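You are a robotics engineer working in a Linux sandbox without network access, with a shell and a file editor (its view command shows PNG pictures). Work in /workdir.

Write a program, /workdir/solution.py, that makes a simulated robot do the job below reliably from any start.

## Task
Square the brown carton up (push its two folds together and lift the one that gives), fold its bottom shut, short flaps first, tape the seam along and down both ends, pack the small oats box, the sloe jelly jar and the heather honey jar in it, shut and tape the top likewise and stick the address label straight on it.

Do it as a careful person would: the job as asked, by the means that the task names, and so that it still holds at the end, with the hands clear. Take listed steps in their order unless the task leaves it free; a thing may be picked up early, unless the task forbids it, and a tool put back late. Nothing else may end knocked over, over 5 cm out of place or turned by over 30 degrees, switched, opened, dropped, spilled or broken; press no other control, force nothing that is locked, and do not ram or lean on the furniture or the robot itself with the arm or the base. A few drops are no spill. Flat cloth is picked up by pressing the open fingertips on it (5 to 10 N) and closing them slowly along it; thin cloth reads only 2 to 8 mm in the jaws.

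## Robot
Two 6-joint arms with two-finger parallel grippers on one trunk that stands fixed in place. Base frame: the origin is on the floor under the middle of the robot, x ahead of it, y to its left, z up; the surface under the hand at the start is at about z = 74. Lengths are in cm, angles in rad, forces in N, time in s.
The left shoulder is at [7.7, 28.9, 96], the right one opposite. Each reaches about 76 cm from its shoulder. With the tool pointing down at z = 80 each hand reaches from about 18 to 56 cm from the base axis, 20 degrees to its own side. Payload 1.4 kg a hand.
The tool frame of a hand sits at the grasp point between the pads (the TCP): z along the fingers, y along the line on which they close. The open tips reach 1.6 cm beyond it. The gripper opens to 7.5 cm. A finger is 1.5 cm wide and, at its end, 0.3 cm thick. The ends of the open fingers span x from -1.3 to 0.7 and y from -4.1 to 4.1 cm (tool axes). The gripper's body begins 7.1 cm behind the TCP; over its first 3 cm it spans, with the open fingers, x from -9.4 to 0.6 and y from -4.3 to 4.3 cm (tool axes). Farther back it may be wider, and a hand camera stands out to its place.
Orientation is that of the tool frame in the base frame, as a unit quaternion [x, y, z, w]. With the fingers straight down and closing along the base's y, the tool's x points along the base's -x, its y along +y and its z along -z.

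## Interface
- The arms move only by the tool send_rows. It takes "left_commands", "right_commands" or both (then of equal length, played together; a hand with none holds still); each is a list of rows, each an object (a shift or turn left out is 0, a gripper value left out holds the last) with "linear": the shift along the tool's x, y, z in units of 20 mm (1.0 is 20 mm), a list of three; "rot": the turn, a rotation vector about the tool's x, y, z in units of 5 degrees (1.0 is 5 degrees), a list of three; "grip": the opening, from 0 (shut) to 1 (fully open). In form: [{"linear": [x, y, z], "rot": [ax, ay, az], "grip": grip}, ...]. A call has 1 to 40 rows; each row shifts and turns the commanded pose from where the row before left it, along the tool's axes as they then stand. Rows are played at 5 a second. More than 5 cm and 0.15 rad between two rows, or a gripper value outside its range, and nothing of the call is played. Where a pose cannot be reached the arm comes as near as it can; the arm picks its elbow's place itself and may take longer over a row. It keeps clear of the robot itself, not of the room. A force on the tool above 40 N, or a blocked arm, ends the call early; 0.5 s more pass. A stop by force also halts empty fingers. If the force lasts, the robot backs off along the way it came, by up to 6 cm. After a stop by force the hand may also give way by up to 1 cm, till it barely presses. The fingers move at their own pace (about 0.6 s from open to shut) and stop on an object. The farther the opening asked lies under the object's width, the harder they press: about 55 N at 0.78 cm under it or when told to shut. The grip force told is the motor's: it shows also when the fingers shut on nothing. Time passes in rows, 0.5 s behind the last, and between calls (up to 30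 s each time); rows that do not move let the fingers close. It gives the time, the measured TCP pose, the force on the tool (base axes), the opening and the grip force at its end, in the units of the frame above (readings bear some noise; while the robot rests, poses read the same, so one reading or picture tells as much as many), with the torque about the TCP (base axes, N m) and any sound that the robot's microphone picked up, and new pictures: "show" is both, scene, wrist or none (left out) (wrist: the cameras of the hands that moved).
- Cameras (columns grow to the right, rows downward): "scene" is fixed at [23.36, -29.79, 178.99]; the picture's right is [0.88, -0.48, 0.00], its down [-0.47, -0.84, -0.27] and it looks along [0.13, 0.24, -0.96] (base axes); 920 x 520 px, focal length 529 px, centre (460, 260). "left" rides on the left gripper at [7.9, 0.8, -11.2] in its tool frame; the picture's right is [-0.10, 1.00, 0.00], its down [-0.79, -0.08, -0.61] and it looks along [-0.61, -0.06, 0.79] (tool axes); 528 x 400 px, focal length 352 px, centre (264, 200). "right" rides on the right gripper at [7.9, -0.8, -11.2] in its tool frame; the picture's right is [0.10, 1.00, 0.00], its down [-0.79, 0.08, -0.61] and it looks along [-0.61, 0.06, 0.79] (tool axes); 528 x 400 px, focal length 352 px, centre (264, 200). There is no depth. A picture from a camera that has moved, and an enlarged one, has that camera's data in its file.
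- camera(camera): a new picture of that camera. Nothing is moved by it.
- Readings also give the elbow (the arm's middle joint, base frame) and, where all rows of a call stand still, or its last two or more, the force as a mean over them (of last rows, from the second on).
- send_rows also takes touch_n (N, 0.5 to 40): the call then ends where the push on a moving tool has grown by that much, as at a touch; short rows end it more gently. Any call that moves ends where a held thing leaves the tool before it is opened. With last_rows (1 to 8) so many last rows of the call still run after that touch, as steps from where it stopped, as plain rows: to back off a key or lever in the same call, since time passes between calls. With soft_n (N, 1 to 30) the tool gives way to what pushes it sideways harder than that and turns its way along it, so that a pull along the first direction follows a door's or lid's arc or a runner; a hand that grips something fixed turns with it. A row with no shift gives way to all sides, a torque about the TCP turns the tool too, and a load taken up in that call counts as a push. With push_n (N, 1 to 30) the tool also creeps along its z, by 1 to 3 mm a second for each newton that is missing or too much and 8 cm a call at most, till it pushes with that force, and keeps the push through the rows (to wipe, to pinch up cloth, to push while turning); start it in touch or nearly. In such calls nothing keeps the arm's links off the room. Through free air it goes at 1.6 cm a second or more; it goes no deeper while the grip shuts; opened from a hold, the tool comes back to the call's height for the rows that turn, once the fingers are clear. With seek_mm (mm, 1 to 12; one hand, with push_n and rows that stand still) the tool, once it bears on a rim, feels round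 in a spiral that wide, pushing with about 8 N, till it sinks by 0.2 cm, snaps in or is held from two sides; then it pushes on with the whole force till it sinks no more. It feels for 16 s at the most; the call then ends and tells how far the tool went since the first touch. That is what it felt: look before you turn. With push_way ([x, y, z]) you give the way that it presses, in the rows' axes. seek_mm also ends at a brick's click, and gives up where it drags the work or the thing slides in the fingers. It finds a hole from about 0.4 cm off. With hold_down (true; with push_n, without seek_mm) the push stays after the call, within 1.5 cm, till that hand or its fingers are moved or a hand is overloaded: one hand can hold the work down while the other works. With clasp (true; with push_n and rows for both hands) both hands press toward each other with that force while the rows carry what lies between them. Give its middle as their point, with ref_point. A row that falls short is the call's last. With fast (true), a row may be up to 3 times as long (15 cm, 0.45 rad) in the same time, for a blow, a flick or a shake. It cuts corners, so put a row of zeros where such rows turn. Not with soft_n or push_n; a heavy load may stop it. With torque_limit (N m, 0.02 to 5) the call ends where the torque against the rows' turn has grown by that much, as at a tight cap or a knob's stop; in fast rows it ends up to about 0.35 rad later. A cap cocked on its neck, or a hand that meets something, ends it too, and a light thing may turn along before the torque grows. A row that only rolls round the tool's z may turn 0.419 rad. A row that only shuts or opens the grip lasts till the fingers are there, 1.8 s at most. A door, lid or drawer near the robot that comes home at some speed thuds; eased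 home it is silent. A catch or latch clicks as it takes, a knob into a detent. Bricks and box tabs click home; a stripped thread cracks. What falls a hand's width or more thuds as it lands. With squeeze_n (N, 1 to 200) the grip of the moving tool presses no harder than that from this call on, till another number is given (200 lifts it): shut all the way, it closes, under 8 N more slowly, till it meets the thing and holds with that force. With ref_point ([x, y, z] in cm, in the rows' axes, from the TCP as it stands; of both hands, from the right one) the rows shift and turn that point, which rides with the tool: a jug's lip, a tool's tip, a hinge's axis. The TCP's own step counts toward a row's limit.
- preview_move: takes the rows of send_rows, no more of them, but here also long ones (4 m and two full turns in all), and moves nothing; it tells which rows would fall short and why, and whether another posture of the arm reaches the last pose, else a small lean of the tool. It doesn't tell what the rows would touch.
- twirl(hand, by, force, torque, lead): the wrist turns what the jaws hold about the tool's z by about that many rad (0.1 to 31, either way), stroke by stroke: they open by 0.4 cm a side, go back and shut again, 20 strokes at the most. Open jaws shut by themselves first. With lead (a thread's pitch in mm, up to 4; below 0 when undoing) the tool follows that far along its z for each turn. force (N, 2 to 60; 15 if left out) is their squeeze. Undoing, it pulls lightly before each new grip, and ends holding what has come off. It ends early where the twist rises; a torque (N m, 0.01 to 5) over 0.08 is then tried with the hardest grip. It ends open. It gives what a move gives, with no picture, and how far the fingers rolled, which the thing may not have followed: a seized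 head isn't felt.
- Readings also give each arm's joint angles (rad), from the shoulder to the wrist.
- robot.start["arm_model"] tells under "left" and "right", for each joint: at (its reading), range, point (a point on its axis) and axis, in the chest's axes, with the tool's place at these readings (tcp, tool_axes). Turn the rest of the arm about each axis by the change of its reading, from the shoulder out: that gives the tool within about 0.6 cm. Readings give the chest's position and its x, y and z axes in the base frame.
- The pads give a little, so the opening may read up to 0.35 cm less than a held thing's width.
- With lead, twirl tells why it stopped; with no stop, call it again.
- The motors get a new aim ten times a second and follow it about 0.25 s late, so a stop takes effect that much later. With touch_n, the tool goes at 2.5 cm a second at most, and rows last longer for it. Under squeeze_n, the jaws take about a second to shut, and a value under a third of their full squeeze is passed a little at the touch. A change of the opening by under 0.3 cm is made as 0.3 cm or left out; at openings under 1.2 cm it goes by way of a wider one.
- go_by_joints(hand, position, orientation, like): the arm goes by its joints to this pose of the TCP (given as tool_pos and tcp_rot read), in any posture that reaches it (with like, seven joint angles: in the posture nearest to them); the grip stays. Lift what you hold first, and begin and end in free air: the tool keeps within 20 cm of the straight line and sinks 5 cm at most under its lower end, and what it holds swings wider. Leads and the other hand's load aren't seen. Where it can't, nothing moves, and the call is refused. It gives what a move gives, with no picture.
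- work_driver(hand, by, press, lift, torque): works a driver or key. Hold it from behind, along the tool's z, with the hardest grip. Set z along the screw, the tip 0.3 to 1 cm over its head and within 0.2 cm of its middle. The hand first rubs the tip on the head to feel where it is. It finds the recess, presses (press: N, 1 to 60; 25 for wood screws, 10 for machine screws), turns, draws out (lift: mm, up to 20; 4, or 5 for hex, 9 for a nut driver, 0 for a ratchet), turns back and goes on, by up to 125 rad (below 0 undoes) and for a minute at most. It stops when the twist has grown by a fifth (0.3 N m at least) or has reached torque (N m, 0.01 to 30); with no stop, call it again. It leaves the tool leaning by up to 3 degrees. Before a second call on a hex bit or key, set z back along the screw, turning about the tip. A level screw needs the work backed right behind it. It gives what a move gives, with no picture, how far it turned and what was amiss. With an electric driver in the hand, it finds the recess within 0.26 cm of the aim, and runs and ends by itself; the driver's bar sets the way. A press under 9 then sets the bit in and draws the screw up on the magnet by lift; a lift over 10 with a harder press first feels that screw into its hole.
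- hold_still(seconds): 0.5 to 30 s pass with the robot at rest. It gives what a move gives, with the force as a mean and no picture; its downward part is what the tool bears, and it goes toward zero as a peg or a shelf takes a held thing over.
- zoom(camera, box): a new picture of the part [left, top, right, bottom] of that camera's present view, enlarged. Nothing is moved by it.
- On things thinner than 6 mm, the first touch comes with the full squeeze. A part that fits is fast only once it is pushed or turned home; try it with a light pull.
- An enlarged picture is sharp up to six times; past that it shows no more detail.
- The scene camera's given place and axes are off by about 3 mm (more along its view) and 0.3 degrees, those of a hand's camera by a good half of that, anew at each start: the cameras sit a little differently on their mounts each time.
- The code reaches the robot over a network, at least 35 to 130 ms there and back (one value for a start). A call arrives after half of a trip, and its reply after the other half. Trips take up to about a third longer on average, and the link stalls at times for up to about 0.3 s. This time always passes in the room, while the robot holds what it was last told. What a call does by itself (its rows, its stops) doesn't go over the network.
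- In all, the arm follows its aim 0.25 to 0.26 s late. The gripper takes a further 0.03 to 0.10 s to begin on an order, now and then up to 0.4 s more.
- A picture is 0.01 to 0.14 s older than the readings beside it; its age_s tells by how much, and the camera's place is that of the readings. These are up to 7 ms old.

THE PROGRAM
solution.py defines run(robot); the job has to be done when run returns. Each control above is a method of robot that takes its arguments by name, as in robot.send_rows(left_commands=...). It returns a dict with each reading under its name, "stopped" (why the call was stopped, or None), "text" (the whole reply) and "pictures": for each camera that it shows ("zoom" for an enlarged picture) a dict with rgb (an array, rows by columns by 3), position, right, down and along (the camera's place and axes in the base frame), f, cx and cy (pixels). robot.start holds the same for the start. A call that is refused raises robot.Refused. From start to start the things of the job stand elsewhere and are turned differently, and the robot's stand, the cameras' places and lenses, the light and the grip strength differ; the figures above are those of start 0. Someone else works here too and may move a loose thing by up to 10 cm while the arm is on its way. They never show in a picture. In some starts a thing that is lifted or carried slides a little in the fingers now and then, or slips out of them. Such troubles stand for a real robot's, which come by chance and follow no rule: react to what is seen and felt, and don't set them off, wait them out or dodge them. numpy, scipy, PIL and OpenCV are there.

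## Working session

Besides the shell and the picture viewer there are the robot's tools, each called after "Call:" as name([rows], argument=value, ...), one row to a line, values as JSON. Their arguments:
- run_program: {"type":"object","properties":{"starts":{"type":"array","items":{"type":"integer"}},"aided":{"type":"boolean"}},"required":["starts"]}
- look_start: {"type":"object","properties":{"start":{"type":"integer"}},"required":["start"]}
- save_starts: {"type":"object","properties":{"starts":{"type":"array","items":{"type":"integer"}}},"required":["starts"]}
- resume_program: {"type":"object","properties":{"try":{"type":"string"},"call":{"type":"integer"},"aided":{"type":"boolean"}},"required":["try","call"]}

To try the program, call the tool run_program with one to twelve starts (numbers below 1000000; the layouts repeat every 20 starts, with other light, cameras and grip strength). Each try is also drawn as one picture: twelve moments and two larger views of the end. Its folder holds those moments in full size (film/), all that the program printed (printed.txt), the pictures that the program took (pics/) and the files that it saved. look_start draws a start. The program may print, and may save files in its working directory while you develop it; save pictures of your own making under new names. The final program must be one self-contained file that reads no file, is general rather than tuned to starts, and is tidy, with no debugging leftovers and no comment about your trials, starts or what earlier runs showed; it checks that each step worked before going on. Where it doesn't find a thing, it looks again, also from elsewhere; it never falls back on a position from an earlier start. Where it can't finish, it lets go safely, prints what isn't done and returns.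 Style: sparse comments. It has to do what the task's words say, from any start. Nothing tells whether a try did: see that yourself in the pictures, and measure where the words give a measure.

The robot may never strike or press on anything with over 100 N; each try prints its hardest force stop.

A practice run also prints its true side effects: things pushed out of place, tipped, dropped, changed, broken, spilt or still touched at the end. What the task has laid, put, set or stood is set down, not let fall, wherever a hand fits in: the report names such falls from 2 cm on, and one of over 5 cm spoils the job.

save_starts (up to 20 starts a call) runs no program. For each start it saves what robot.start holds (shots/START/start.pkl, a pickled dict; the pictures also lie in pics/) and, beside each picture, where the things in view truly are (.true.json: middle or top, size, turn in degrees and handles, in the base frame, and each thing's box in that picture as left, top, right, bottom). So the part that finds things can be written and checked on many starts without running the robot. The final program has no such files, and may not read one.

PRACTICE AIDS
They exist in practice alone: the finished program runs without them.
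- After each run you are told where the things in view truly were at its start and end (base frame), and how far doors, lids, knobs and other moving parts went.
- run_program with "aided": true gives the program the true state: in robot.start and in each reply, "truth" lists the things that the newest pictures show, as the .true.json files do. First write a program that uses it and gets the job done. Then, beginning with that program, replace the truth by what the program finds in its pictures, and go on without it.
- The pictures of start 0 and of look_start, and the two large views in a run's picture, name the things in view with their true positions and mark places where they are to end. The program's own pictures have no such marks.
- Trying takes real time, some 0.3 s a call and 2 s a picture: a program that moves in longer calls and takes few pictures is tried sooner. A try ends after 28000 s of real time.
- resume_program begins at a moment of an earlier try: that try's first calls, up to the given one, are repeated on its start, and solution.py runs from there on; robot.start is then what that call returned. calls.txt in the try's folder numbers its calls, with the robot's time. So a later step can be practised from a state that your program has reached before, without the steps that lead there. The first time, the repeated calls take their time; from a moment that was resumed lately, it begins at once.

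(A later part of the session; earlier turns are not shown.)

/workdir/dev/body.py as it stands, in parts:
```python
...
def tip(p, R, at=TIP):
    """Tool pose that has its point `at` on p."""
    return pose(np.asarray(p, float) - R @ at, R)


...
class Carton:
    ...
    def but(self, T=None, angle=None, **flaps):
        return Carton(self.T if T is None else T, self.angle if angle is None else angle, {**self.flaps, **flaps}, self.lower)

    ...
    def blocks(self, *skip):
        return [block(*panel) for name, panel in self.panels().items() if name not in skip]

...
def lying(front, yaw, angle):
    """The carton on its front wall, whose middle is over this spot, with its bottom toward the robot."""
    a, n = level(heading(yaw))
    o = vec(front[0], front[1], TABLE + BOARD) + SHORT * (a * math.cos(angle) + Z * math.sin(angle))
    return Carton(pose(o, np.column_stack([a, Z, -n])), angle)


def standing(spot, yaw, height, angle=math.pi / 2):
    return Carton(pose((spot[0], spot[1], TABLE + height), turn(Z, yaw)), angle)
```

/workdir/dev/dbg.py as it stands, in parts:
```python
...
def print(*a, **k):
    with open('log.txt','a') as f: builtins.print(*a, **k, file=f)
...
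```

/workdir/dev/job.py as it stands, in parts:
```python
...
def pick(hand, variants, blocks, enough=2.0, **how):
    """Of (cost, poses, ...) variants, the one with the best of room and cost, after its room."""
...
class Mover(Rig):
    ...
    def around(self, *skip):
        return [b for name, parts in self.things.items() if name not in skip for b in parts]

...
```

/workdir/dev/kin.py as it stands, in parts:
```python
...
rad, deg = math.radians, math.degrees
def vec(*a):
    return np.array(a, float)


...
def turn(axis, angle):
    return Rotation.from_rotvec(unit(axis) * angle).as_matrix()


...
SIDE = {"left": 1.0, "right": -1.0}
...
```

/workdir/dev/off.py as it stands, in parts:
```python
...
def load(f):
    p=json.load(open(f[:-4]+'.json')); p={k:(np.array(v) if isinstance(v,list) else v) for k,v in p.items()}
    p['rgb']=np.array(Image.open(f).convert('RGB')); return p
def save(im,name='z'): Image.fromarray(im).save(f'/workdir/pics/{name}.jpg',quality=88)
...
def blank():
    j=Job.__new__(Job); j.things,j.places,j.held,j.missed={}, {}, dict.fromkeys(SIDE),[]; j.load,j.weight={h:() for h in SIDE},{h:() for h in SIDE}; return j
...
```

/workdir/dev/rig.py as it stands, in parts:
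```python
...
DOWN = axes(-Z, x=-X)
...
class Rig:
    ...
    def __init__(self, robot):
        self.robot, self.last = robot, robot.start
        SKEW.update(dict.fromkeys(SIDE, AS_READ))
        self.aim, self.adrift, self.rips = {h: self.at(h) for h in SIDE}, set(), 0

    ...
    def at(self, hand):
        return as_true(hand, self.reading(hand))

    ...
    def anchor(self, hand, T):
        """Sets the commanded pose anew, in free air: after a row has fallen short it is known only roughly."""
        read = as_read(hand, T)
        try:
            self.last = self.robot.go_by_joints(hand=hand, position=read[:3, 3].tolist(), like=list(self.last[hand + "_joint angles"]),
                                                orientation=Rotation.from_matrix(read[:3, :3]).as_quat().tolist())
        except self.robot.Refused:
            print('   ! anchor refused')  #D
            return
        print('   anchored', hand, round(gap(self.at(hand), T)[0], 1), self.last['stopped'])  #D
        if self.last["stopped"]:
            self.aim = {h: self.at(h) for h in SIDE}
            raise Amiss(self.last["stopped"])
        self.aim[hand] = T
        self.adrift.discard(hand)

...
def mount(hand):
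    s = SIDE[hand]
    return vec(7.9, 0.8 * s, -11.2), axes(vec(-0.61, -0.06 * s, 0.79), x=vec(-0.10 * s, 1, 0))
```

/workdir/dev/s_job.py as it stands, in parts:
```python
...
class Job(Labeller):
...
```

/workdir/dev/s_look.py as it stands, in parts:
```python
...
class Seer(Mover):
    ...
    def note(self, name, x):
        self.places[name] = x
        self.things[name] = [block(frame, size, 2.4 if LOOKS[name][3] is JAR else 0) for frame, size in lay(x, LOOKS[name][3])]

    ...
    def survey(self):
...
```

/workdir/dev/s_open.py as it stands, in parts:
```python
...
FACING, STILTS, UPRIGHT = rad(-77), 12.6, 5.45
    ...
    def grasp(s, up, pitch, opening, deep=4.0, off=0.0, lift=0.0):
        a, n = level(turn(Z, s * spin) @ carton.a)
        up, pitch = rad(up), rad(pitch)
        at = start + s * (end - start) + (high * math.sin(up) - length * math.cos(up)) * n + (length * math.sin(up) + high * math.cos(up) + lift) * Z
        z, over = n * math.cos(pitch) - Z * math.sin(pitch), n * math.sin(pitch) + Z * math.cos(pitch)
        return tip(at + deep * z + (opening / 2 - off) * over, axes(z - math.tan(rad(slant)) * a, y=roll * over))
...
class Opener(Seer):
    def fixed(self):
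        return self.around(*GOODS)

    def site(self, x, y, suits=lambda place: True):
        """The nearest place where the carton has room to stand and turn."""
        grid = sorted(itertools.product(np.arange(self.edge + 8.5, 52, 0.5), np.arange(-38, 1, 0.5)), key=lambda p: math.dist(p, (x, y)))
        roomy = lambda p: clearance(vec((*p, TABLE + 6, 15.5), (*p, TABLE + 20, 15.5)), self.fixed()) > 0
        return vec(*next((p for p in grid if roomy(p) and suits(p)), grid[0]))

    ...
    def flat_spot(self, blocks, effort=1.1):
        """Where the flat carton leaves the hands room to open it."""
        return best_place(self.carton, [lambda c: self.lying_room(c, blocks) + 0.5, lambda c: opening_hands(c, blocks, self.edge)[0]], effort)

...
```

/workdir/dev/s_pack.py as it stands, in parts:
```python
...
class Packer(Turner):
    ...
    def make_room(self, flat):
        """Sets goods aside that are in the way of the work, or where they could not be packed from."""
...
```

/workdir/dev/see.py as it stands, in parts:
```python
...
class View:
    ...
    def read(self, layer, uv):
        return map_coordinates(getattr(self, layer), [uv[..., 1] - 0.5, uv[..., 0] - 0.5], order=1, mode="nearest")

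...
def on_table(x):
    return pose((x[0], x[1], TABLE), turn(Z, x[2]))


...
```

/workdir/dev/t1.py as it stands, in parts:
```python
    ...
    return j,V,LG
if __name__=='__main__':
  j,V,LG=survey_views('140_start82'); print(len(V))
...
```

View /workdir/pics/a.jpg

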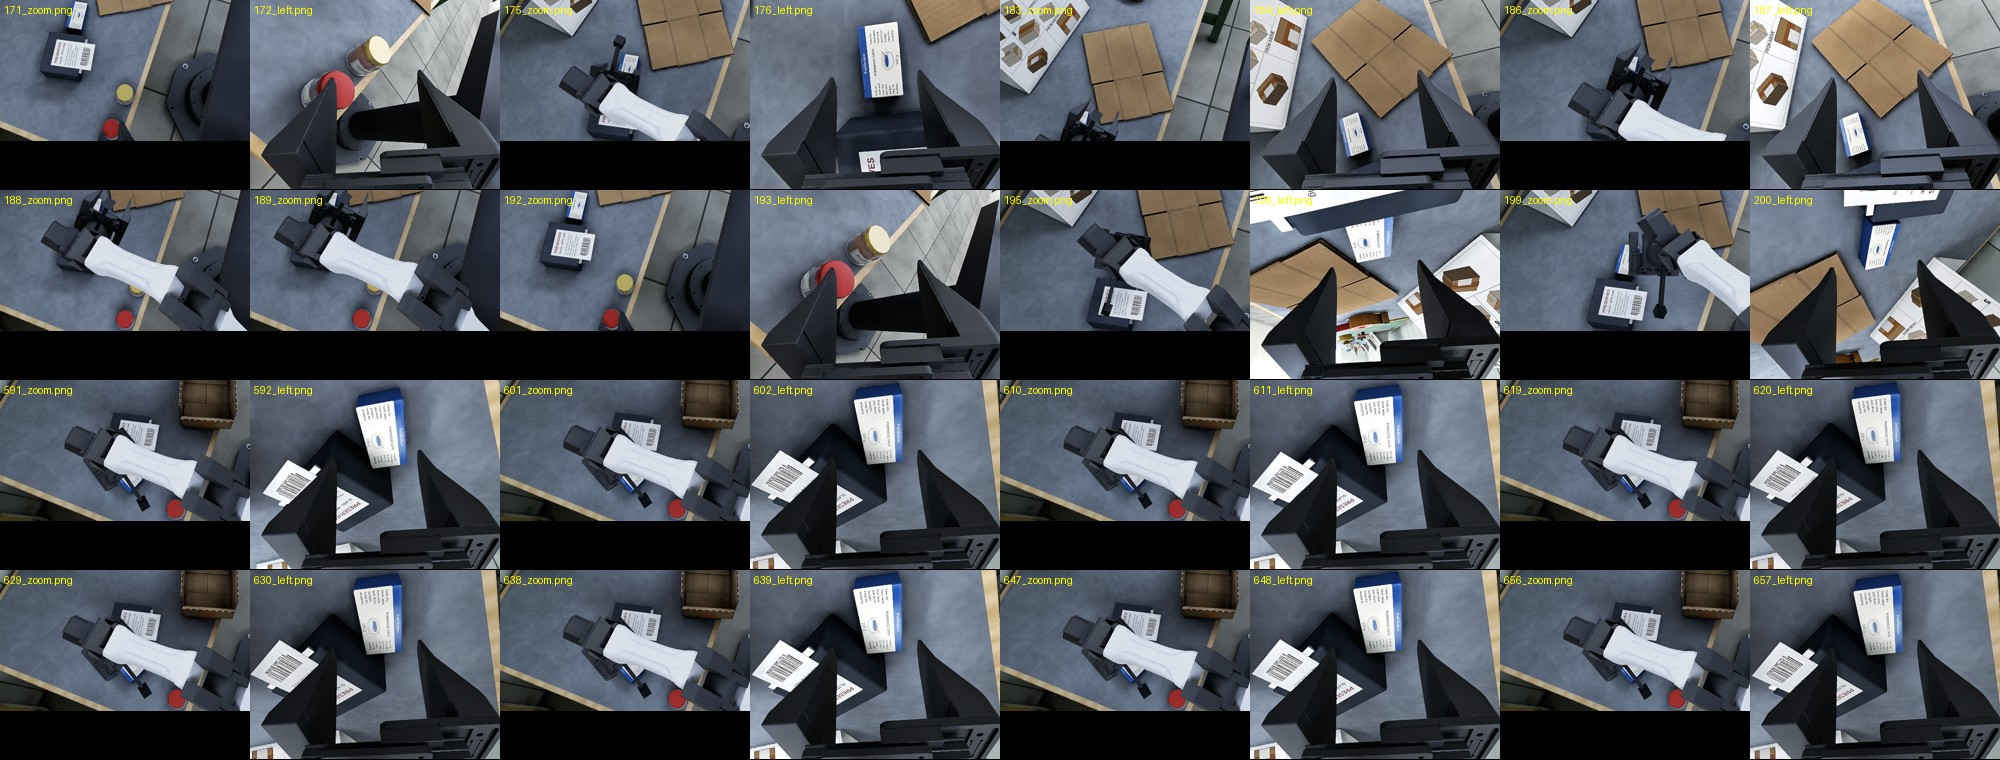

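```bash
cd /workdir/dev; grep -n "LOOKS = " -B14 -A75 see.py; grep -n "def reading" -A14 rig.py; grep -n "def mount" -A10 *.py | head -20; grep -n "def cloud" -A6 body.py job.py rig.py; grep -n "def __init__" -A14 rig.py job.py body.py| head -60; ls /workdir/runs/166_start312/pics/*.png | head -24 | xargs -n1 basename | tr '\n' ' '
```

```text
206-def table_edge(views, axis, outward):
207-    """Where the table's pale rim begins along these places on an axis, or None."""
208-    spans = [np.arange(36, 70, 1.0), np.arange(-65, 30, 1.0)]
209-    spans[axis] = outward
210-    seen, known = (np.moveaxis(a, axis, 0) for a in chart(views, "rim", *spans, TABLE))
211-    both = known[4:] * known[:-4]
212-    share = ((seen[4:] - seen[:-4]).clip(0) * both).sum(1) / np.maximum(both.sum(1), 15)
213-    return spans[axis][4 + np.argmax(share > 0.3)] if share.max() > 0.3 else None
214-
215-
216-# The layer that shows a thing, its parts in that layer, the turns to try, and the room that it takes.
217-SHEET = pose(R=turn(Y, rad(20))) @ pose((0, 0, 14.1))
218-HANDLE = slab((0.6, 0.2, 2.9), (12.4, 2.4, 2.4))
219-JAR = slab((0, 0, 3.1), (5.2, 5.2, 6.2))
220:LOOKS = {
221-    "leaflet": ("white", slab((3, 0, 0), (6, 42, 0.1)), range(-40, 41, 5), [(SHEET @ pose(X), vec(2, 42, 28.2))] + slab((12, 0, 5), (14, 42, 10))),
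222-    "label": ("white", slab((0, 0, 7.5), (11.4, 7.6, 0.02)), range(-90, 90, 6),
223-              slab((2.6, 0, 3.7), (11.8, 12, 7.4)) + slab((0, 0, 7.5), (11.4, 7.6, 0.2))),
224-    "gun": ("scarlet", HANDLE + disc((13, 2.8, 5.5), 7.4, 0.1), range(0, 360, 6),
225-            HANDLE + disc((13, 2.8, 2.9), 10.7, 5.8) + slab((20, -2, 2.9), (9, 6, 5.8))),
226-    "flat": ("brown", slab((7.5, 0, 0.45), (37.2, 25.0, 0.9)), range(-150, -29, 4), []),
227-    "sloe": ("scarlet", disc((0, 0, 5.7), 4.6, 1.0), [0], JAR),
228-    "honey": ("gold", disc((0, 0, 5.7), 4.6, 1.0), [0], JAR),
229-    "oats": ("packet", slab((0, 0, 1.8), (9, 5, 3.6)), range(0, 180, 10), slab((0, 0, 1.8), (9, 5, 3.6))),
230-}
231-AREAS = {"leaflet": ((45, 90), (-70, 30)), "flat": ((16, 84), (-82, 42)), "gun": ((16, 72), (-82, 0)),
232-         **dict.fromkeys(("label", "sloe", "honey", "oats"), ((16, 77), (-25, 46)))}
233-
234-
235-def spot(views, name, near=None, least=0.1):
236-    """Place and turn of a thing on the table, or None. From close by only the gun's handle shows, and not which way it points."""
237-    layer, parts, yaws, _ = LOOKS[name]
238-    area, faint = AREAS[name] if near is None else [(c - 14, c + 14) for c in near[:2]], 0.35
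239-    if name == "gun" and near is not None:
240-        yaws, faint = deg(near[2]) + np.arange(-60, 61, 6), 0.25
241-    outline, blind = ([(SHEET, vec(0.1, 42, 28.2))], slab((14, 0, 0), (20, 60, 1))) if name == "leaflet" else (parts, ())
242-    best = least, None
243-    spot.all = []  #D
244-    for score, x in search(views, layer, parts, area, yaws, blind):
245-        for start in (x, x + math.pi / 2 * Z) if name == "oats" else (x,):
246-            if score > max(faint, best[0]):
247-                x, doubt, share = fit(views, lambda x: lay(x, outline), start, (2, 2, 0.2 if len(yaws) > 1 else 1e-3), layer, (2, 2, 1.2, 0.7, 0.4))
248-                spot.all.append((round(score * share, 2), x))  #D
249-                if score * share > best[0] and (doubt < (0.5, 0.5, 0.11)).all():
250-                    best = score * share, x
251-    spot.last = best[0]  #D
252-    return best[1]
33:    def reading(self, hand):
34-        return pose(self.last[hand + "_tool_pos"], Rotation.from_quat(self.last[hand + "_tcp_rot"]).as_matrix())
35-
36-    def at(self, hand):
37-        return as_true(hand, self.reading(hand))
38-
39-    def force(self, hand):  #D
40-        return vec(*self.last[hand + "_contact_force"])  #D
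41-
42-    def miss(self, hand, goal):
43-        """The way from the fingertips to where they would be in this pose."""
44-        return apply(goal, TIP) - apply(self.at(hand), TIP)
45-
46-    def width(self, hand):
47-        return self.last[hand + "_width"]
final_0151.py:292:def mount(hand):
final_0151.py-293-    s = SIDE[hand]
final_0151.py-294-    return vec(7.9, 0.8 * s, -11.2), axes(vec(-0.61, -0.06 * s, 0.79), x=vec(-0.10 * s, 1, 0))
final_0151.py-295-
final_0151.py-296-
final_0151.py-297-STIFF = vec(80, 80, 80, 10, 10, 10)
final_0151.py-298-YIELD = 8.2  # an arm that lies much farther off its aim counts as blocked
final_0151.py-299-
final_0151.py-300-
final_0151.py-301-def tip(p, R, at=TIP):
final_0151.py-302-    """Tool pose that has its point `at` on p."""
--
final_0153.py:291:def mount(hand):
final_0153.py-292-    s = SIDE[hand]
final_0153.py-293-    return vec(7.9, 0.8 * s, -11.2), axes(vec(-0.61, -0.06 * s, 0.79), x=vec(-0.10 * s, 1, 0))
final_0153.py-294-
final_0153.py-295-
final_0153.py-296-STIFF = vec(80, 80, 80, 10, 10, 10)
final_0153.py-297-YIELD = 8.2  # an arm that lies much farther off its aim counts as blocked
final_0153.py-298-
body.py:121:    def cloud(self):
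body.py-122-        grid = vec(*[(x, y, 0) for x in np.linspace(-0.5, 0.5, 6) for y in (-0.5, 0, 0.5)])
body.py-123-        points = np.vstack([apply(T, grid * size) for T, size in self.panels().values()])
body.py-124-        return np.column_stack([points, np.full(len(points), 0.2)])
body.py-125-
body.py-126-
body.py-127-def level(way):
--
job.py:46:    def cloud(self, hand, T=None):
job.py-47-        return balls(hand, self.at(hand) if T is None else T, self.width(hand), self.load[hand])
job.py-48-
job.py-49-    def bearing(self, hand, T, *loads):
job.py-50-        return pushing(hand, T, *self.weight[hand], *loads) if self.weight[hand] or loads else T
job.py-51-
job.py-52-    def route(self, hand, goal, opening, other):
rig.py:28:    def __init__(self, robot):
rig.py-29-        self.robot, self.last = robot, robot.start
rig.py-30-        SKEW.update(dict.fromkeys(SIDE, AS_READ))
rig.py-31-        self.aim, self.adrift, self.rips = {h: self.at(h) for h in SIDE}, set(), 0
rig.py-32-
rig.py-33-    def reading(self, hand):
rig.py-34-        return pose(self.last[hand + "_tool_pos"], Rotation.from_quat(self.last[hand + "_tcp_rot"]).as_matrix())
rig.py-35-
rig.py-36-    def at(self, hand):
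rig.py-37-        return as_true(hand, self.reading(hand))
rig.py-38-
rig.py-39-    def force(self, hand):  #D
rig.py-40-        return vec(*self.last[hand + "_contact_force"])  #D
rig.py-41-
rig.py-42-    def miss(self, hand, goal):
--
job.py:38:    def __init__(self, robot):
job.py-39-        super().__init__(robot)
job.py-40-        self.things, self.carton, self.held = {}, None, dict.fromkeys(SIDE)
job.py-41-        self.load, self.weight = {h: () for h in SIDE}, {h: () for h in SIDE}
job.py-42-
job.py-43-    def around(self, *skip):
job.py-44-        return [b for name, parts in self.things.items() if name not in skip for b in parts]
job.py-45-
job.py-46-    def cloud(self, hand, T=None):
job.py-47-        return balls(hand, self.at(hand) if T is None else T, self.width(hand), self.load[hand])
job.py-48-
job.py-49-    def bearing(self, hand, T, *loads):
job.py-50-        return pushing(hand, T, *self.weight[hand], *loads) if self.weight[hand] or loads else T
job.py-51-
job.py-52-    def route(self, hand, goal, opening, other):
--
body.py:89:    def __init__(self, T, angle=math.pi / 2, flaps=None, lower=None):
body.py-90-        self.T, self.angle = T, angle
body.py-91-        self.flaps = dict(flaps or dict.fromkeys(HINGE, 0.0))
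body.py-92-        self.lower = dict(lower or dict.fromkeys(HINGE, 0.0))
body.py-93-        self.a, self.b, self.u, self.o = T[:3].T
body.py-94-
body.py-95-    def but(self, T=None, angle=None, **flaps):
body.py-96-        return Carton(self.T if T is None else T, self.angle if angle is None else angle, {**self.flaps, **flaps}, self.lower)
body.py-97-
body.py-98-    def wall(self, name):
body.py-99-        """Middle of the wall's inner face, the way along it, its inward normal and half its length."""
body.py-100-        s = self.a * math.cos(self.angle) + self.b * math.sin(self.angle)
body.py-101-        m = np.cross(s, self.u)
body.py-102-        return {"front": (self.o - SHORT * s, self.a, self.b, LONG), "back": (self.o + SHORT * s, self.a, -self.b, LONG),
body.py-103-                "left": (self.o - LONG * self.a, s, m, SHORT), "right": (self.o + LONG * self.a, s, -m, SHORT)}[name]
000_left.png 000_right.png 000_scene.png 002_scene.png 003_left.png 004_right.png 006_left.png 007_right.png 010_left.png 011_right.png 014_left.png 015_right.png 018_left.png 019_right.png 022_left.png 023_right.png 025_zoom.png 026_left.png 027_right.png 028_zoom.png 030_left.png 031_right.png 034_zoom.png 035_left.png 
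```

```bash
cd /workdir/dev; cat s_label.py
```

```text
# ---------------------------------------------------------------- the label

LABEL, NIP, DROOP, PATCH = vec(11.4, 7.6, 0.02), 1.5, rad(40), -2.6


def nipping(p, way):
    return tip(p, axes(way * math.cos(rad(30)) - Z * math.sin(rad(30)), x=np.cross(way, Z)))


def label_grasp(x):
    way = heading(x[2])
    return nipping(apply(on_table(x), (NIP - LABEL[0] / 2, 0, 7.5)), way), way


class Labeller(Retriever):
    sticky = stuck = False

    def clear_feeder(self):
        """Shifts the carton aside if it stands where the hand has to go for the label."""
        T, way = label_grasp(self.places["label"])
        swept = np.vstack([balls("left", ease("left", pose(up * Z - back * way) @ T), 5.0) for back, up in ((0, 0), (4, 1), (10, 8))])
        for _ in range(4):
            c = self.carton
            print('   feeder room', round(clearance(swept, c.blocks()), 1))  #D
            if clearance(swept, c.blocks()) > 0.5:
                break
            place = self.site(*c.o[:2], lambda p: clearance(swept, c.but(standing(p, FACING, UPRIGHT).T).blocks()) > 2.5)
            self.spin(place, np.clip(wrap(FACING - azimuth(c.a)), -SLIGHT, SLIGHT))
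            self.park()
            self.look(bend=0.01)

    def take_label(self):
        for _ in range(4):
            before = self.places["label"]
            self.clear_feeder()
            T, way = label_grasp(before)
            near = ease("left", pose(Z - 4 * way) @ T)
            self.travel(left=ease("left", backed(near, 0, 3)), grips={"left": 5.0})
            self.go("left", near, speed=8)
            self.settle("left", near, tries=1)
            self.find("label", "left")
            if np.abs((self.places["label"] - before) * (1, 1, 10)).max() < 2:
                break
            self.rise(5, ["left"])
        T, way = label_grasp(self.places["label"])
        T = ease("left", T)
        self.go("left", pose(-2.5 * way) @ T, grip=3.0, speed=5)
        self.go("left", T, speed=4)
        self.settle("left", T, tries=1, within=0.4)
        self.jaws("left", 0, squeeze_n=20)
        for _ in range(3):
            if self.width("left") > 0.25:  # the feeder's lip is in the jaws too
                self.jaws("left", 1.6)
                self.shift("left", -0.9 * way, speed=3)
                self.jaws("left", 0)
                show(self, 'nipped anew', ['left'])  #D
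        self.sticky = True
        show(self, 'nipped', ('left',))  #D
        T = self.at("left")
        self.go("left", [ease("left", pose(up * Z - back * way) @ T) for back, up in ((1, 1.5), (3, 3), (6, 5), (10, 8))], speed=4)

    def label_in_hand(self):
        """How far the label reaches beyond the fingertips, how far it lies aside and how it is turned."""
        usual, found = vec(LABEL[0] - NIP, 0, 0, 0, DROOP), []
        for y, hands in itertools.product((-3, -12, 5), ([], ["right"])):
            T = ease("left", nipping(vec(self.carton.o[0] - 3, y, TABLE + 22), self.carton.a))
            if not hands:
                self.travel(left=T)
                self.settle("left", T, tries=1)
            p, way = apply(self.at("left"), TIP), level(self.at("left")[:3, 2])[0]
            middle = p + 4 * way - 3 * Z
            if hands:
                self.watch({"right": middle}, (30, 38), middle[None], hands)
            shape = lambda x: [(pose(p + x[3] * Z, turn(Z, azimuth(way)) @ turn(Y, x[4]) @ turn(Z, x[2])) @ pose((x[0] - LABEL[0] / 2, x[1], 0)), LABEL)]
            for view in self.views_of(middle, 36, hands):
                x, doubt, share = fit([view], shape, usual, (0.7, 1, 0.15, 0.3, 0.2), "white", (2, 1.2, 0.7, 0.4))
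                print('   label in hand', view.hand, x, round(share, 2), doubt)  #D
                found += [(doubt[2] / share, x[:3])] if share > 0.25 else []
            if hands:
                self.park("right")
            if any(doubt < 0.08 for doubt, _ in found):
                break
        if not found and self.on_feeder():
            self.sticky = False
            raise Amiss("the label is not in the fingers")
        return min(found, key=lambda f: f[0], default=(0, usual[:3]))[1]

    def on_feeder(self):
        near = self.places["label"]
        target = vec(*near[:2], TABLE + 7)
        self.watch({"left": target}, (36, 44), target[None], ["left"])
        return spot(self.views_of(target, 40), "label", near) is not None

    def on_patch(self, a, b, up):
        c = self.carton
        return c.o + a * c.a + (b + PATCH) * c.b + (HINGE["front"] + BOARD + up) * Z

    def dab(self, a, b, up, force=0):
        return pushing("right", touching(self.on_patch(a, b, up), leaning(self.carton, "right", 25), -Z), -force * Z)

    def lay_label(self):
        """The far end goes down first; a right fingertip holds it while the left hand draws off."""
        reach, aside, skew = self.label_in_hand()

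        def arc(angle):
            p = self.on_patch(LABEL[0] / 2 - reach * math.cos(rad(angle)), -aside, reach * math.sin(rad(angle)) + 0.4)
            return ease("left", nipping(p, turn(Z, -skew) @ self.carton.a))
        for _ in range(3):
            before = self.carton
            self.travel(left=ease("left", backed(arc(45), 0, 4)))
            self.settle("left", ease("left", backed(arc(45), 0, 4)), tries=1)
            if gap(before.T, self.look(hands=["right"], loose=1.0, bend=0.01).T)[0] < 2:
                break
        for angle in (52, 42, 32, 20, 10, 0):
            self.go("left", arc(angle) @ inv(self.at("left")) @ self.aim["left"], speed=4)
        self.sticky, self.stuck = False, True
        self.travel(right=self.dab(3.5, 0, 4), grips={"right": 0})
        self.go("right", [self.dab(*step) for step in ((3.5, 0, 0.5), (3.5, 0, 0, 6), (3.5, 0, 1.5))], speed=5)
        self.go("right", [self.dab(a, b, *press) for a, b in ((2, -2.2), (2, 2.2), (0.2, 0)) for press in ((1.5,), (0, 7), (1.5,))][:-1], speed=5)
        self.go("left", backed(self.aim["left"], 0, 0.5), grip=1.3, rest=3)
        self.go("left", [pose(up * Z - back * self.carton.a) @ self.aim["left"] for back, up in ((4, 0), (9, 4))], speed=4)
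        self.park("left")
        self.go("right", self.dab(0.2, 0, 2.5), speed=7)

    def press_label(self):
        way = []
        for a, b in ((-2, 0), (-4.6, -2.4), (-4.6, 2.4), (0, 2.4), (0, -2.4), (4.6, -2.4), (4.6, 2.4)):
            way += [self.dab(a, b, 1.8), self.dab(a, b, 0, 6), self.dab(a, b, 1.8)]
        self.travel(right=self.dab(-2, 0, 2.5), grips={"right": 0})
        self.go("right", way + [self.dab(4.6, 2.4, 5)], speed=7)
        self.park("right")

    def label_on_top(self):
        """The label's place on the carton's top and its turn from the seam, or None."""
        for k in range(2):
            if k:
                self.watch({"right": self.on_patch(0, 0, 0)}, (30, 38), self.on_patch(0, 0, 0)[None], ["right"])
            c = self.glance(bend=0.01) or self.carton
            shape = lambda x: [(c.T @ pose((x[0], x[1], HINGE["front"] + BOARD), turn(Z, x[2])), LABEL)]
            x, _, share = max((fit([view], shape, (0, PATCH, 0), (3, 3, 0.3), "white") for view in self.views), key=lambda f: f[2], default=(0, 0, 0))
            print('   label on top', x, round(share, 2))  #D
            if share > 0.55:
                return x
        return None
```

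```bash
cd /workdir/dev; grep -n "def picture" -A12 rig.py; cat > t32.py <<'E'
exec(open('off.py').read())
class R: pass
class Replay(Job):
    def setup(s,run):
        s.fs=sorted(glob.glob(f'/workdir/runs/{run}/pics/*.png')); s.n=3
        r=R(); r.start={'pictures':{c:load(f'/workdir/runs/{run}/pics/000_{c}.png') for c in ('scene','left','right')}}
        for h in SIDE: r.start.update(s.read_of(h,r.start['pictures'][h]))
        Job.__init__(s,r); s.last=dict(s.last)
    def read_of(s,h,p):
        eye,cam=mount(h); C=np.column_stack([p['right'],p['down'],p['along']]); Rm=C@cam.T
        Rm=Rotation.from_matrix(Rm); return {h+'_tool_pos':p['position']-Rm.as_matrix()@eye,h+'_tcp_rot':Rm.as_quat(),h+'_width':7.5}
    def vantage(s,hand,*a,**k): return s.at(hand)
    def travel(s,*a,**k):
        for h in SIDE:
            f=next(f for f in s.fs[s.n:] if h in os.path.basename(f)); s.last.update(s.read_of(h,load(f)))
    def picture(s,camera,box=None):
        f=s.fs[s.n]; s.n+=1; want='zoom' if box else camera
        if want not in f: print('MISMATCH',want,f)
        s.seen.append(f); return load(f)
    def report(s,*a): pass
    def report_thing(s,*a): pass
def replay(run):
    j=Replay.__new__(Replay); j.seen=[]; j.setup(run); j.survey(); return j
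if __name__=='__main__':
    _spot=spot
    def spot(views,name,*a,**k):
        x=_spot(views,name,*a,**k); print(name,None if x is None else x.round(1),[(s,y.round(1).tolist()) for s,y in spot.all]); spot.views=views; return x
    j=replay(sys.argv[1]); print({k:v.round(1) for k,v in j.places.items()}, j.edge, j.end, os.path.basename(j.seen[-1]))
E
time python3 t32.py 166_start312; python3 -c "
import pickle;print(pickle.load(open('layouts.pkl','rb'))[12])"
```

```text
143:    def picture(self, camera, box=None):
144-        if box is None:
145-            return self.robot.camera(camera=camera)["pictures"][camera]
146-        return self.robot.zoom(camera=camera, box=[int(round(b)) for b in box])["pictures"]["zoom"]
147-
148-
149-def project(pic, p):
150-    d = np.asarray(p, float) - pic["position"]
151-    depth = d @ pic["along"]
152-    return np.stack([pic["cx"] + pic["f"] * (d @ pic["right"]) / depth, pic["cy"] + pic["f"] * (d @ pic["down"]) / depth], -1)
153-
154-
155-def ray(pic, uv):
flat [ 49.5 -14.5  -1. ] [(0.64, [49.5, -14.5, -1.0])]
   calibrated 0.7632385 [ 0.1  0.4 -0.5 -2.4 -0.8 -1. ] [-0.09 -0.11 -0.55] [-0.   0.7  0.1  1.7  0.5  0.1] [ 0.16 -0.52 -0.02]
leaflet [ 79.1 -21.7  -0.1] [(0.46, [79.1, -21.7, -0.1]), (0.26, [80.2, -13.2, -0.1]), (0.22, [77.1, -37.3, -0.1])]
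label [55.5 17.1  0.2] [(0.32, [55.5, 17.1, 0.2]), (0.21, [17.9, 3.9, -1.6]), (0.17, [55.6, 17.0, 0.2])]
gun [ 51.5 -65.7   0.5] [(0.47, [51.5, -65.7, 0.5])]
oats [70.7  4.1  1.8] [(0.4, [70.7, 4.1, 1.8]), (0.19, [72.3, 5.8, 3.2]), (0.01, [19.3, -17.5, 1.3]), (0.01, [17.8, -17.5, 3.0])]
sloe [41.1  7.  -0. ] [(0.37, [41.1, 7.0, -0.0])]
honey [41.7 18.9  0. ] [(0.29, [41.7, 18.9, 0.0])]
{'leaflet': array([ 79.1, -21.7,  -0.1]), 'label': array([55.5, 17.1,  0.2]), 'gun': array([ 51.5, -65.7,   0.5]), 'oats': array([70.7,  4.1,  1.8]), 'sloe': array([41.1,  7. , -0. ]), 'honey': array([41.7, 18.9,  0. ])} 33.5 40.5 027_right.png
({'label': array([55.5       , 17.2       ,  0.20943951]), 'sloe': array([41.1       ,  7.        ,  1.01229097]), 'honey': array([41.6       , 19.        ,  2.11184839]), 'oats': array([70.7      ,  4.4      , -1.3962634]), 'flat': array([ 49.4       , -14.4       ,  -1.01229097])}, np.float64(33.5), np.float64(40.0))
real	0m6.897s
user	0m5.934s
sys	0m0.310s
```

```bash
cd /workdir/runs/166_start312; python3 - <<'E'
from PIL import Image, ImageDraw
import glob,json,os
fs=sorted(glob.glob('pics/*.png'))
sel=[f for f in fs if (195<=int(os.path.basename(f)[:3])<=250) and 'right' not in f]
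ims=[]
for f in sel[:15]:
    im=Image.open(f).convert('RGB'); im.thumbnail((400,300))
    ImageDraw.Draw(im).text((4,4),os.path.basename(f),fill=(255,255,0)); ims.append(im)
    if 'left' in f: print(f, json.load(open(f[:-3]+'json'))['position'], json.load(open(f[:-3]+'json'))['along'])
G=Image.new('RGB',(400*5,300*3))
for i,im in enumerate(ims): G.paste(im,((i%5)*400,(i//5)*300))
G.save('/workdir/pics/a.jpg',quality=90)
E
cd /workdir/dev; grep -n "def pick" -A22 job.py body.py kin.py | cut -d- -f3- ; grep -n "def margin" -A16 job.py body.py kin.py | cut -d- -f3-; grep -n "def slide" -A22 s_open.py
```

```text
pics/196_left.png [57.21, 20.36, 89.28] [0.1713, -0.9129, -0.3705]
pics/200_left.png [44.76, 18.39, 96.43] [0.5215, -0.649, -0.554]
pics/210_left.png [38.03, 38.22, 89.81] [0.7106, -0.5979, -0.3708]
pics/218_left.png [35.93, 38.81, 87.84] [0.7076, -0.5908, -0.3876]
pics/220_left.png [35.93, 38.81, 87.84] [0.7076, -0.5908, -0.3877]
pics/226_left.png [29.75, 20.24, 95.99] [0.3976, -0.8935, -0.2086]
pics/234_left.png [22.2, 18.35, 96.22] [0.4533, -0.8714, -0.1875]
pics/240_left.png [21.98, 19.63, 96.3] [0.4624, -0.8668, -0.1869]
job.py:21:def pick(hand, variants, blocks, enough=2.0, **how):
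    """Of (cost, poses, ...) variants, the one with the best of room and cost, after its room."""
    best = -99.0, -99.0, variants[0]
    for variant in sorted(variants, key=lambda v: v[0]):
        room = enough
        for T in variant[1]:
            if room - variant[0] <= best[0]:
                break
            room = min(room, margin(hand, T, blocks, **how))
        if room - variant[0] > best[0]:
            best = room - variant[0], room, variant
    return best[1:]


class Mover(Rig):
    """Finds ways for the hands round what stands on the table."""

    def __init__(self, robot):
        super().__init__(robot)
        self.things, self.carton, self.held = {}, None, dict.fromkeys(SIDE)
        self.load, self.weight = {h: () for h in SIDE}, {h: () for h in SIDE}

    def around(self, *skip):
body.py:68:def margin(hand, T, blocks=(), opening=0.0, load=(), worked=(), other=None):
    """Least room in cm to the joints' ends, the robot, the table and the blocks; the fingertips may touch `worked`."""
    q, room = solve(hand, T)
    if room < -0.02:
        return 30 * room
    joints = chain(hand, q)[1]
    cloud = balls(hand, T, opening, load, joints)
    return min(30 * room, clearance(cloud[:-7], [STAND, MAST, *blocks]), apart(cloud[:-12], cloud[-7:]),
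               1.0 + (cloud[TIPS:, 2] - cloud[TIPS:, 3]).min() - TABLE, 1.0 + clearance(cloud[TIPS:], worked),
               99 if other is None else between(cloud, other))


# ---------------------------------------------------------------- the carton

LONG, SHORT, BOARD, FLAP = 11.0, 7.5, 0.35, 7.5
HINGE = {"front": 5.08, "back": 5.08, "left": 4.62, "right": 4.62}

115:    def slide(self, hand, way, press, mend=0.0):
116-        """Fingertips pressed on a thing draw it along."""
117-        pull = 0.4 * press * (way[-1] - way[0])[:3, 3] / max(2, gap(way[0], way[-1])[0])
118-        self.go(hand, [backed(way[0], 0, 1), pushing(hand, way[0], -0.6 * press * Z)], speed=4)
119-        way = [backed(T, 0, max(0, -self.miss(hand, way[0])[2])) for T in way]
120-        show(self, 'pressed', (hand,))  #D
121-        self.go(hand, [pushing(hand, T, pull - press * Z) for T in way], speed=6)
122-        show(self, 'slid', (hand,))  #D
123-        self.shift(hand, np.clip(self.miss(hand, way[-1]), -mend, mend) * [1, 1, 0], speed=7)
124-        self.go(hand, [pushing(hand, self.at(hand), -2 * Z), ease(hand, backed(self.at(hand), 0, 5))], speed=8)
125-
126-    def drag(self, goal):
127-        start, end = laid(self.carton), laid(goal)
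128-        places = [blend(start, pose(1.3 * unit(end[:3, 3] - start[:3, 3] + 1e-6)) @ end, s) for s in np.linspace(0, 1, 5)]
129-        variants = [(math.hypot(along - 7.5, aside) / 6 + abs(tilt) / 60, [T @ tip((along, aside, 1), turn(Z, rad(k)) @ turn(Y, rad(tilt)) @ DOWN) for T in places])
130-                    for along in (7.5, 4, 11) for aside in (0, -3.5, 3.5) for k in range(0, 360, 45) for tilt in (0, 15, -15, -30, -42)]
131-        room, (_, way) = pick("right", variants, self.around(), enough=4, opening=OPENING)
132-        print('   drag', round(room, 1), way[0][:3,2].round(2), goal.wall('front')[0][:2], round(deg(azimuth(goal.a))))  #D
133-        self.park("left")
134-        self.approach(right=backed(way[0], 0, 4), grips={"right": OPENING})
135-        self.slide("right", way, 8, mend=2.0)
136-        self.carton = goal
137-        self.park()
```

View /workdir/pics/a.jpg

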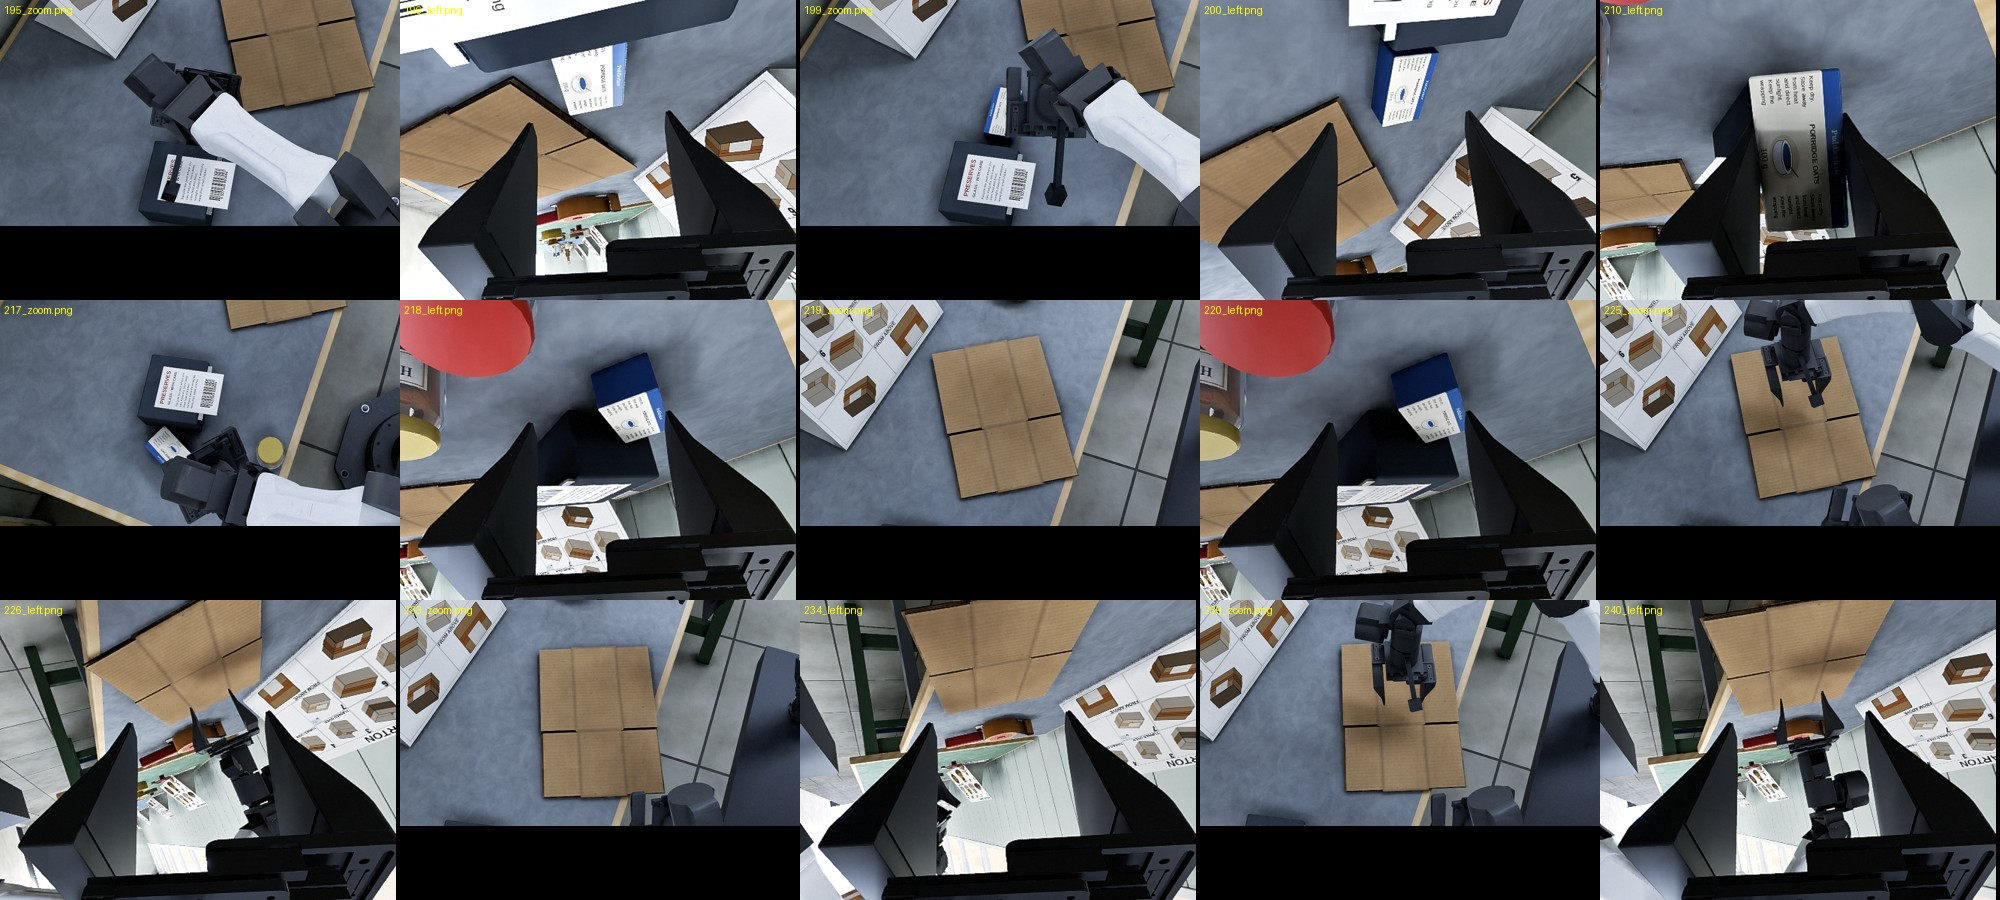

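```bash
cd /workdir/dev; cat > t33.py <<'E'
exec(open('off.py').read())
def state(oats):
    j=blank(); j.edge,j.end=33.5,40.5; j.lost={}
    for k,x in dict(leaflet=(79.1,-21.7,-0.1),label=(55.5,17.1,0.2),gun=(51.5,-65.7,0.5),oats=oats,sloe=(38.3,31.9,0),honey=(38.1,22.0,0)).items(): j.note(k,vec(*x))
    j.things['unseen']=[]; j.carton=lying(vec(49.5,-14.5,-1.0),-1.0,rad(2))
    x=max(35,j.edge+8.5); j.bench,j.dock=j.site(38,-13),j.site(x,-9+(x-35))
    def take(hand,name,holds,*a):
        room,spin,hold=j.grasp(hand,name,j.places[name],holds,j.around(name)+j.carton.blocks()); T=on_table(j.places[name])@spin@hold
        print('  TAKE',name,round(room,1),T[:3,2].round(2)); j.nm=name; j.held[hand]=(name,hold)
    def put(hand,x): print('  PUT',x); j.note(j.nm,vec(*x))
    def draw(hand,points,blocks,press):
        variants = [(tilt / 30, [tip(p, turn(Z, SIDE[hand] * rad(yaw)) @ turn(Y, -rad(tilt)) @ DOWN @ turn(Z, rad(roll))) for p in points])
                    for yaw in range(-60, 51, 10) for tilt in (30, 40, 50, 56, 62, 68) for roll in (90, -90)]
        room,(_,way)=pick(hand,variants,blocks); print('  DRAW',points[0],points[-1],round(room,1),way[0][:3,2].round(2))
    def find(name,hand,near=None):
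        if near is not None: j.note(name,near)
    j.take,j.put,j.draw,j.find=take,put,draw,find; j.round=0
    return j
if __name__=='__main__':
  for oats in [(70.7,4.1,1.8),(62,5,1.8),(61,6,1.8),(55.1,28.1,rad(-24))]:
    j=state(oats); print(oats,j.bench,j.dock); t=time.time()
    for _ in range(3):
        if j.make_room(j.flat_spot(j.fixed())): break
    c=standing(j.dock,FACING,UPRIGHT).but(left=-0.45,right=-0.45)
    print('  pack room',j.grasp('left','oats',j.places['oats'],[(c_,h) for c_,h,_ in j.holds['oats']],j.around('oats')+c.blocks())[0], 'at start',j.grasp('left','oats',vec(*oats),[(c_,h) for c_,h,_ in j.holds['oats']],j.around('oats')+c.blocks())[0],round(time.time()-t))
E
time python3 t33.py; cd ../runs; grep -h -E "^   (take (oats|sloe|honey)|draw|move|! no|stow|in hand oats)" 16[2-5]_start*12/log.txt 2>/dev/null | head -40; ls -d 1[56]*12
```

```text
(70.7, 4.1, 1.8) [ 42. -13.] [42. -2.]
   place 0.3 [ 45.5 -15. ] -90 False
  DRAW [74.56  3.42 77.3 ] [65.7   4.98 77.3 ] 1.2 [ 0.78 -0.28 -0.56]
   place 0.3 [ 45.5 -15. ] -90 False
  DRAW [65.6   5.66 77.3 ] [49.1   5.66 77.3 ] 2.0 [ 0.47 -0.17 -0.87]
   place 0.3 [ 45.5 -15. ] -90 False
   move oats [45.34  5.66  1.8 ] [48.5 30.   0.7]
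  TAKE oats 2.0 [ 0.  0. -1.]
  PUT [48.5 30.   0.7]
  pack room 2.0 at start -45.41199893148394 9
(62, 5, 1.8) [ 42. -13.] [42. -2.]
   place 0.3 [ 45.5 -15. ] -90 False
  DRAW [65.86  4.32 77.3 ] [49.61  7.18 77.3 ] 1.7 [ 0.43 -0.25 -0.87]
   place 0.3 [ 45.5 -15. ] -90 False
   move oats [45.75  7.87  1.8 ] [48.5 30.   0.7]
  TAKE oats 1.7 [ 0.  0. -1.]
  PUT [48.5 30.   0.7]
  pack room 2.0 at start -20.285720461686246 6
(61, 6, 1.8) [ 42. -13.] [42. -2.]
   place 0.3 [ 45.5 -15. ] -90 False
   move oats [61.   6.   1.8] [48.5 30.   1.4]
  TAKE oats -1.0 [ 0.11 -0.49 -0.87]
  PUT [48.5 30.   1.4]
  pack room 2.0 at start -16.473954956911882 3
(55.1, 28.1, -0.4188790204786391) [ 42. -13.] [42. -2.]
   place 0.3 [ 45.5 -15. ] -90 False
   move oats [55.1  28.1  -0.42] [48.5 30.   0. ]
  TAKE oats -0.2 [ 0.48 -0.22 -0.85]
  PUT [48.5 30.   0. ]
  pack room 1.0284870880370927 at start -1.3832168518619554 3
   move honey [41.51 19.47  0.  ] [38.5  22.5  -0.35]
   take honey 2.0
   take honey 2.0
   move sloe [41.    7.23 -0.  ] [38.5 32.5  0. ]
   take sloe 2.0
   draw [74.4   4.55 77.3 ] [62.4   4.55 77.3 ] 0.4 [ 0.72 -0.41 -0.56]
   move oats [58.89  4.58  1.73] [48.5 30.   0.7]
   take oats -1.0
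   draw [62.27  3.94 77.3 ] [38.64  8.11 77.3 ] 2.0 [ 0.38 -0.32 -0.87]
   move oats [39.19  7.7   1.98] [48.5 30.   0.7]
   take oats 2.0
   in hand oats [-0.28 -0.01  0.36] [ 0.  -0.1 -0.1] 0.82
   move honey [41.51 19.47  0.  ] [38.5  22.5  -0.35]
   take honey 2.0
   move sloe [41.    7.22 -0.  ] [38.5 32.5  0. ]
   take sloe 2.0
   draw [74.39  4.53 77.3 ] [63.89  4.53 77.3 ] 0.8 [ 0.72 -0.41 -0.56]
   move oats [58.4   4.97  3.29] [48.5  32.5   0.35]
   take oats -0.2
   take oats -6.7
   in hand oats [0.12 0.   0.03] [ 0. -0. -0.] 0.26
   take oats 2.0
   stow oats 0.9
   in hand oats [-0.33 -0.02  0.45] [ 0.   0.1 -0.1] 0.86
   take sloe 2.0
   stow sloe 0.9
   take honey 2.0
   stow honey 1.6
162_start212
163_start212
166_start312
real	0m21.570s
user	0m21.336s
sys	0m0.072s
```

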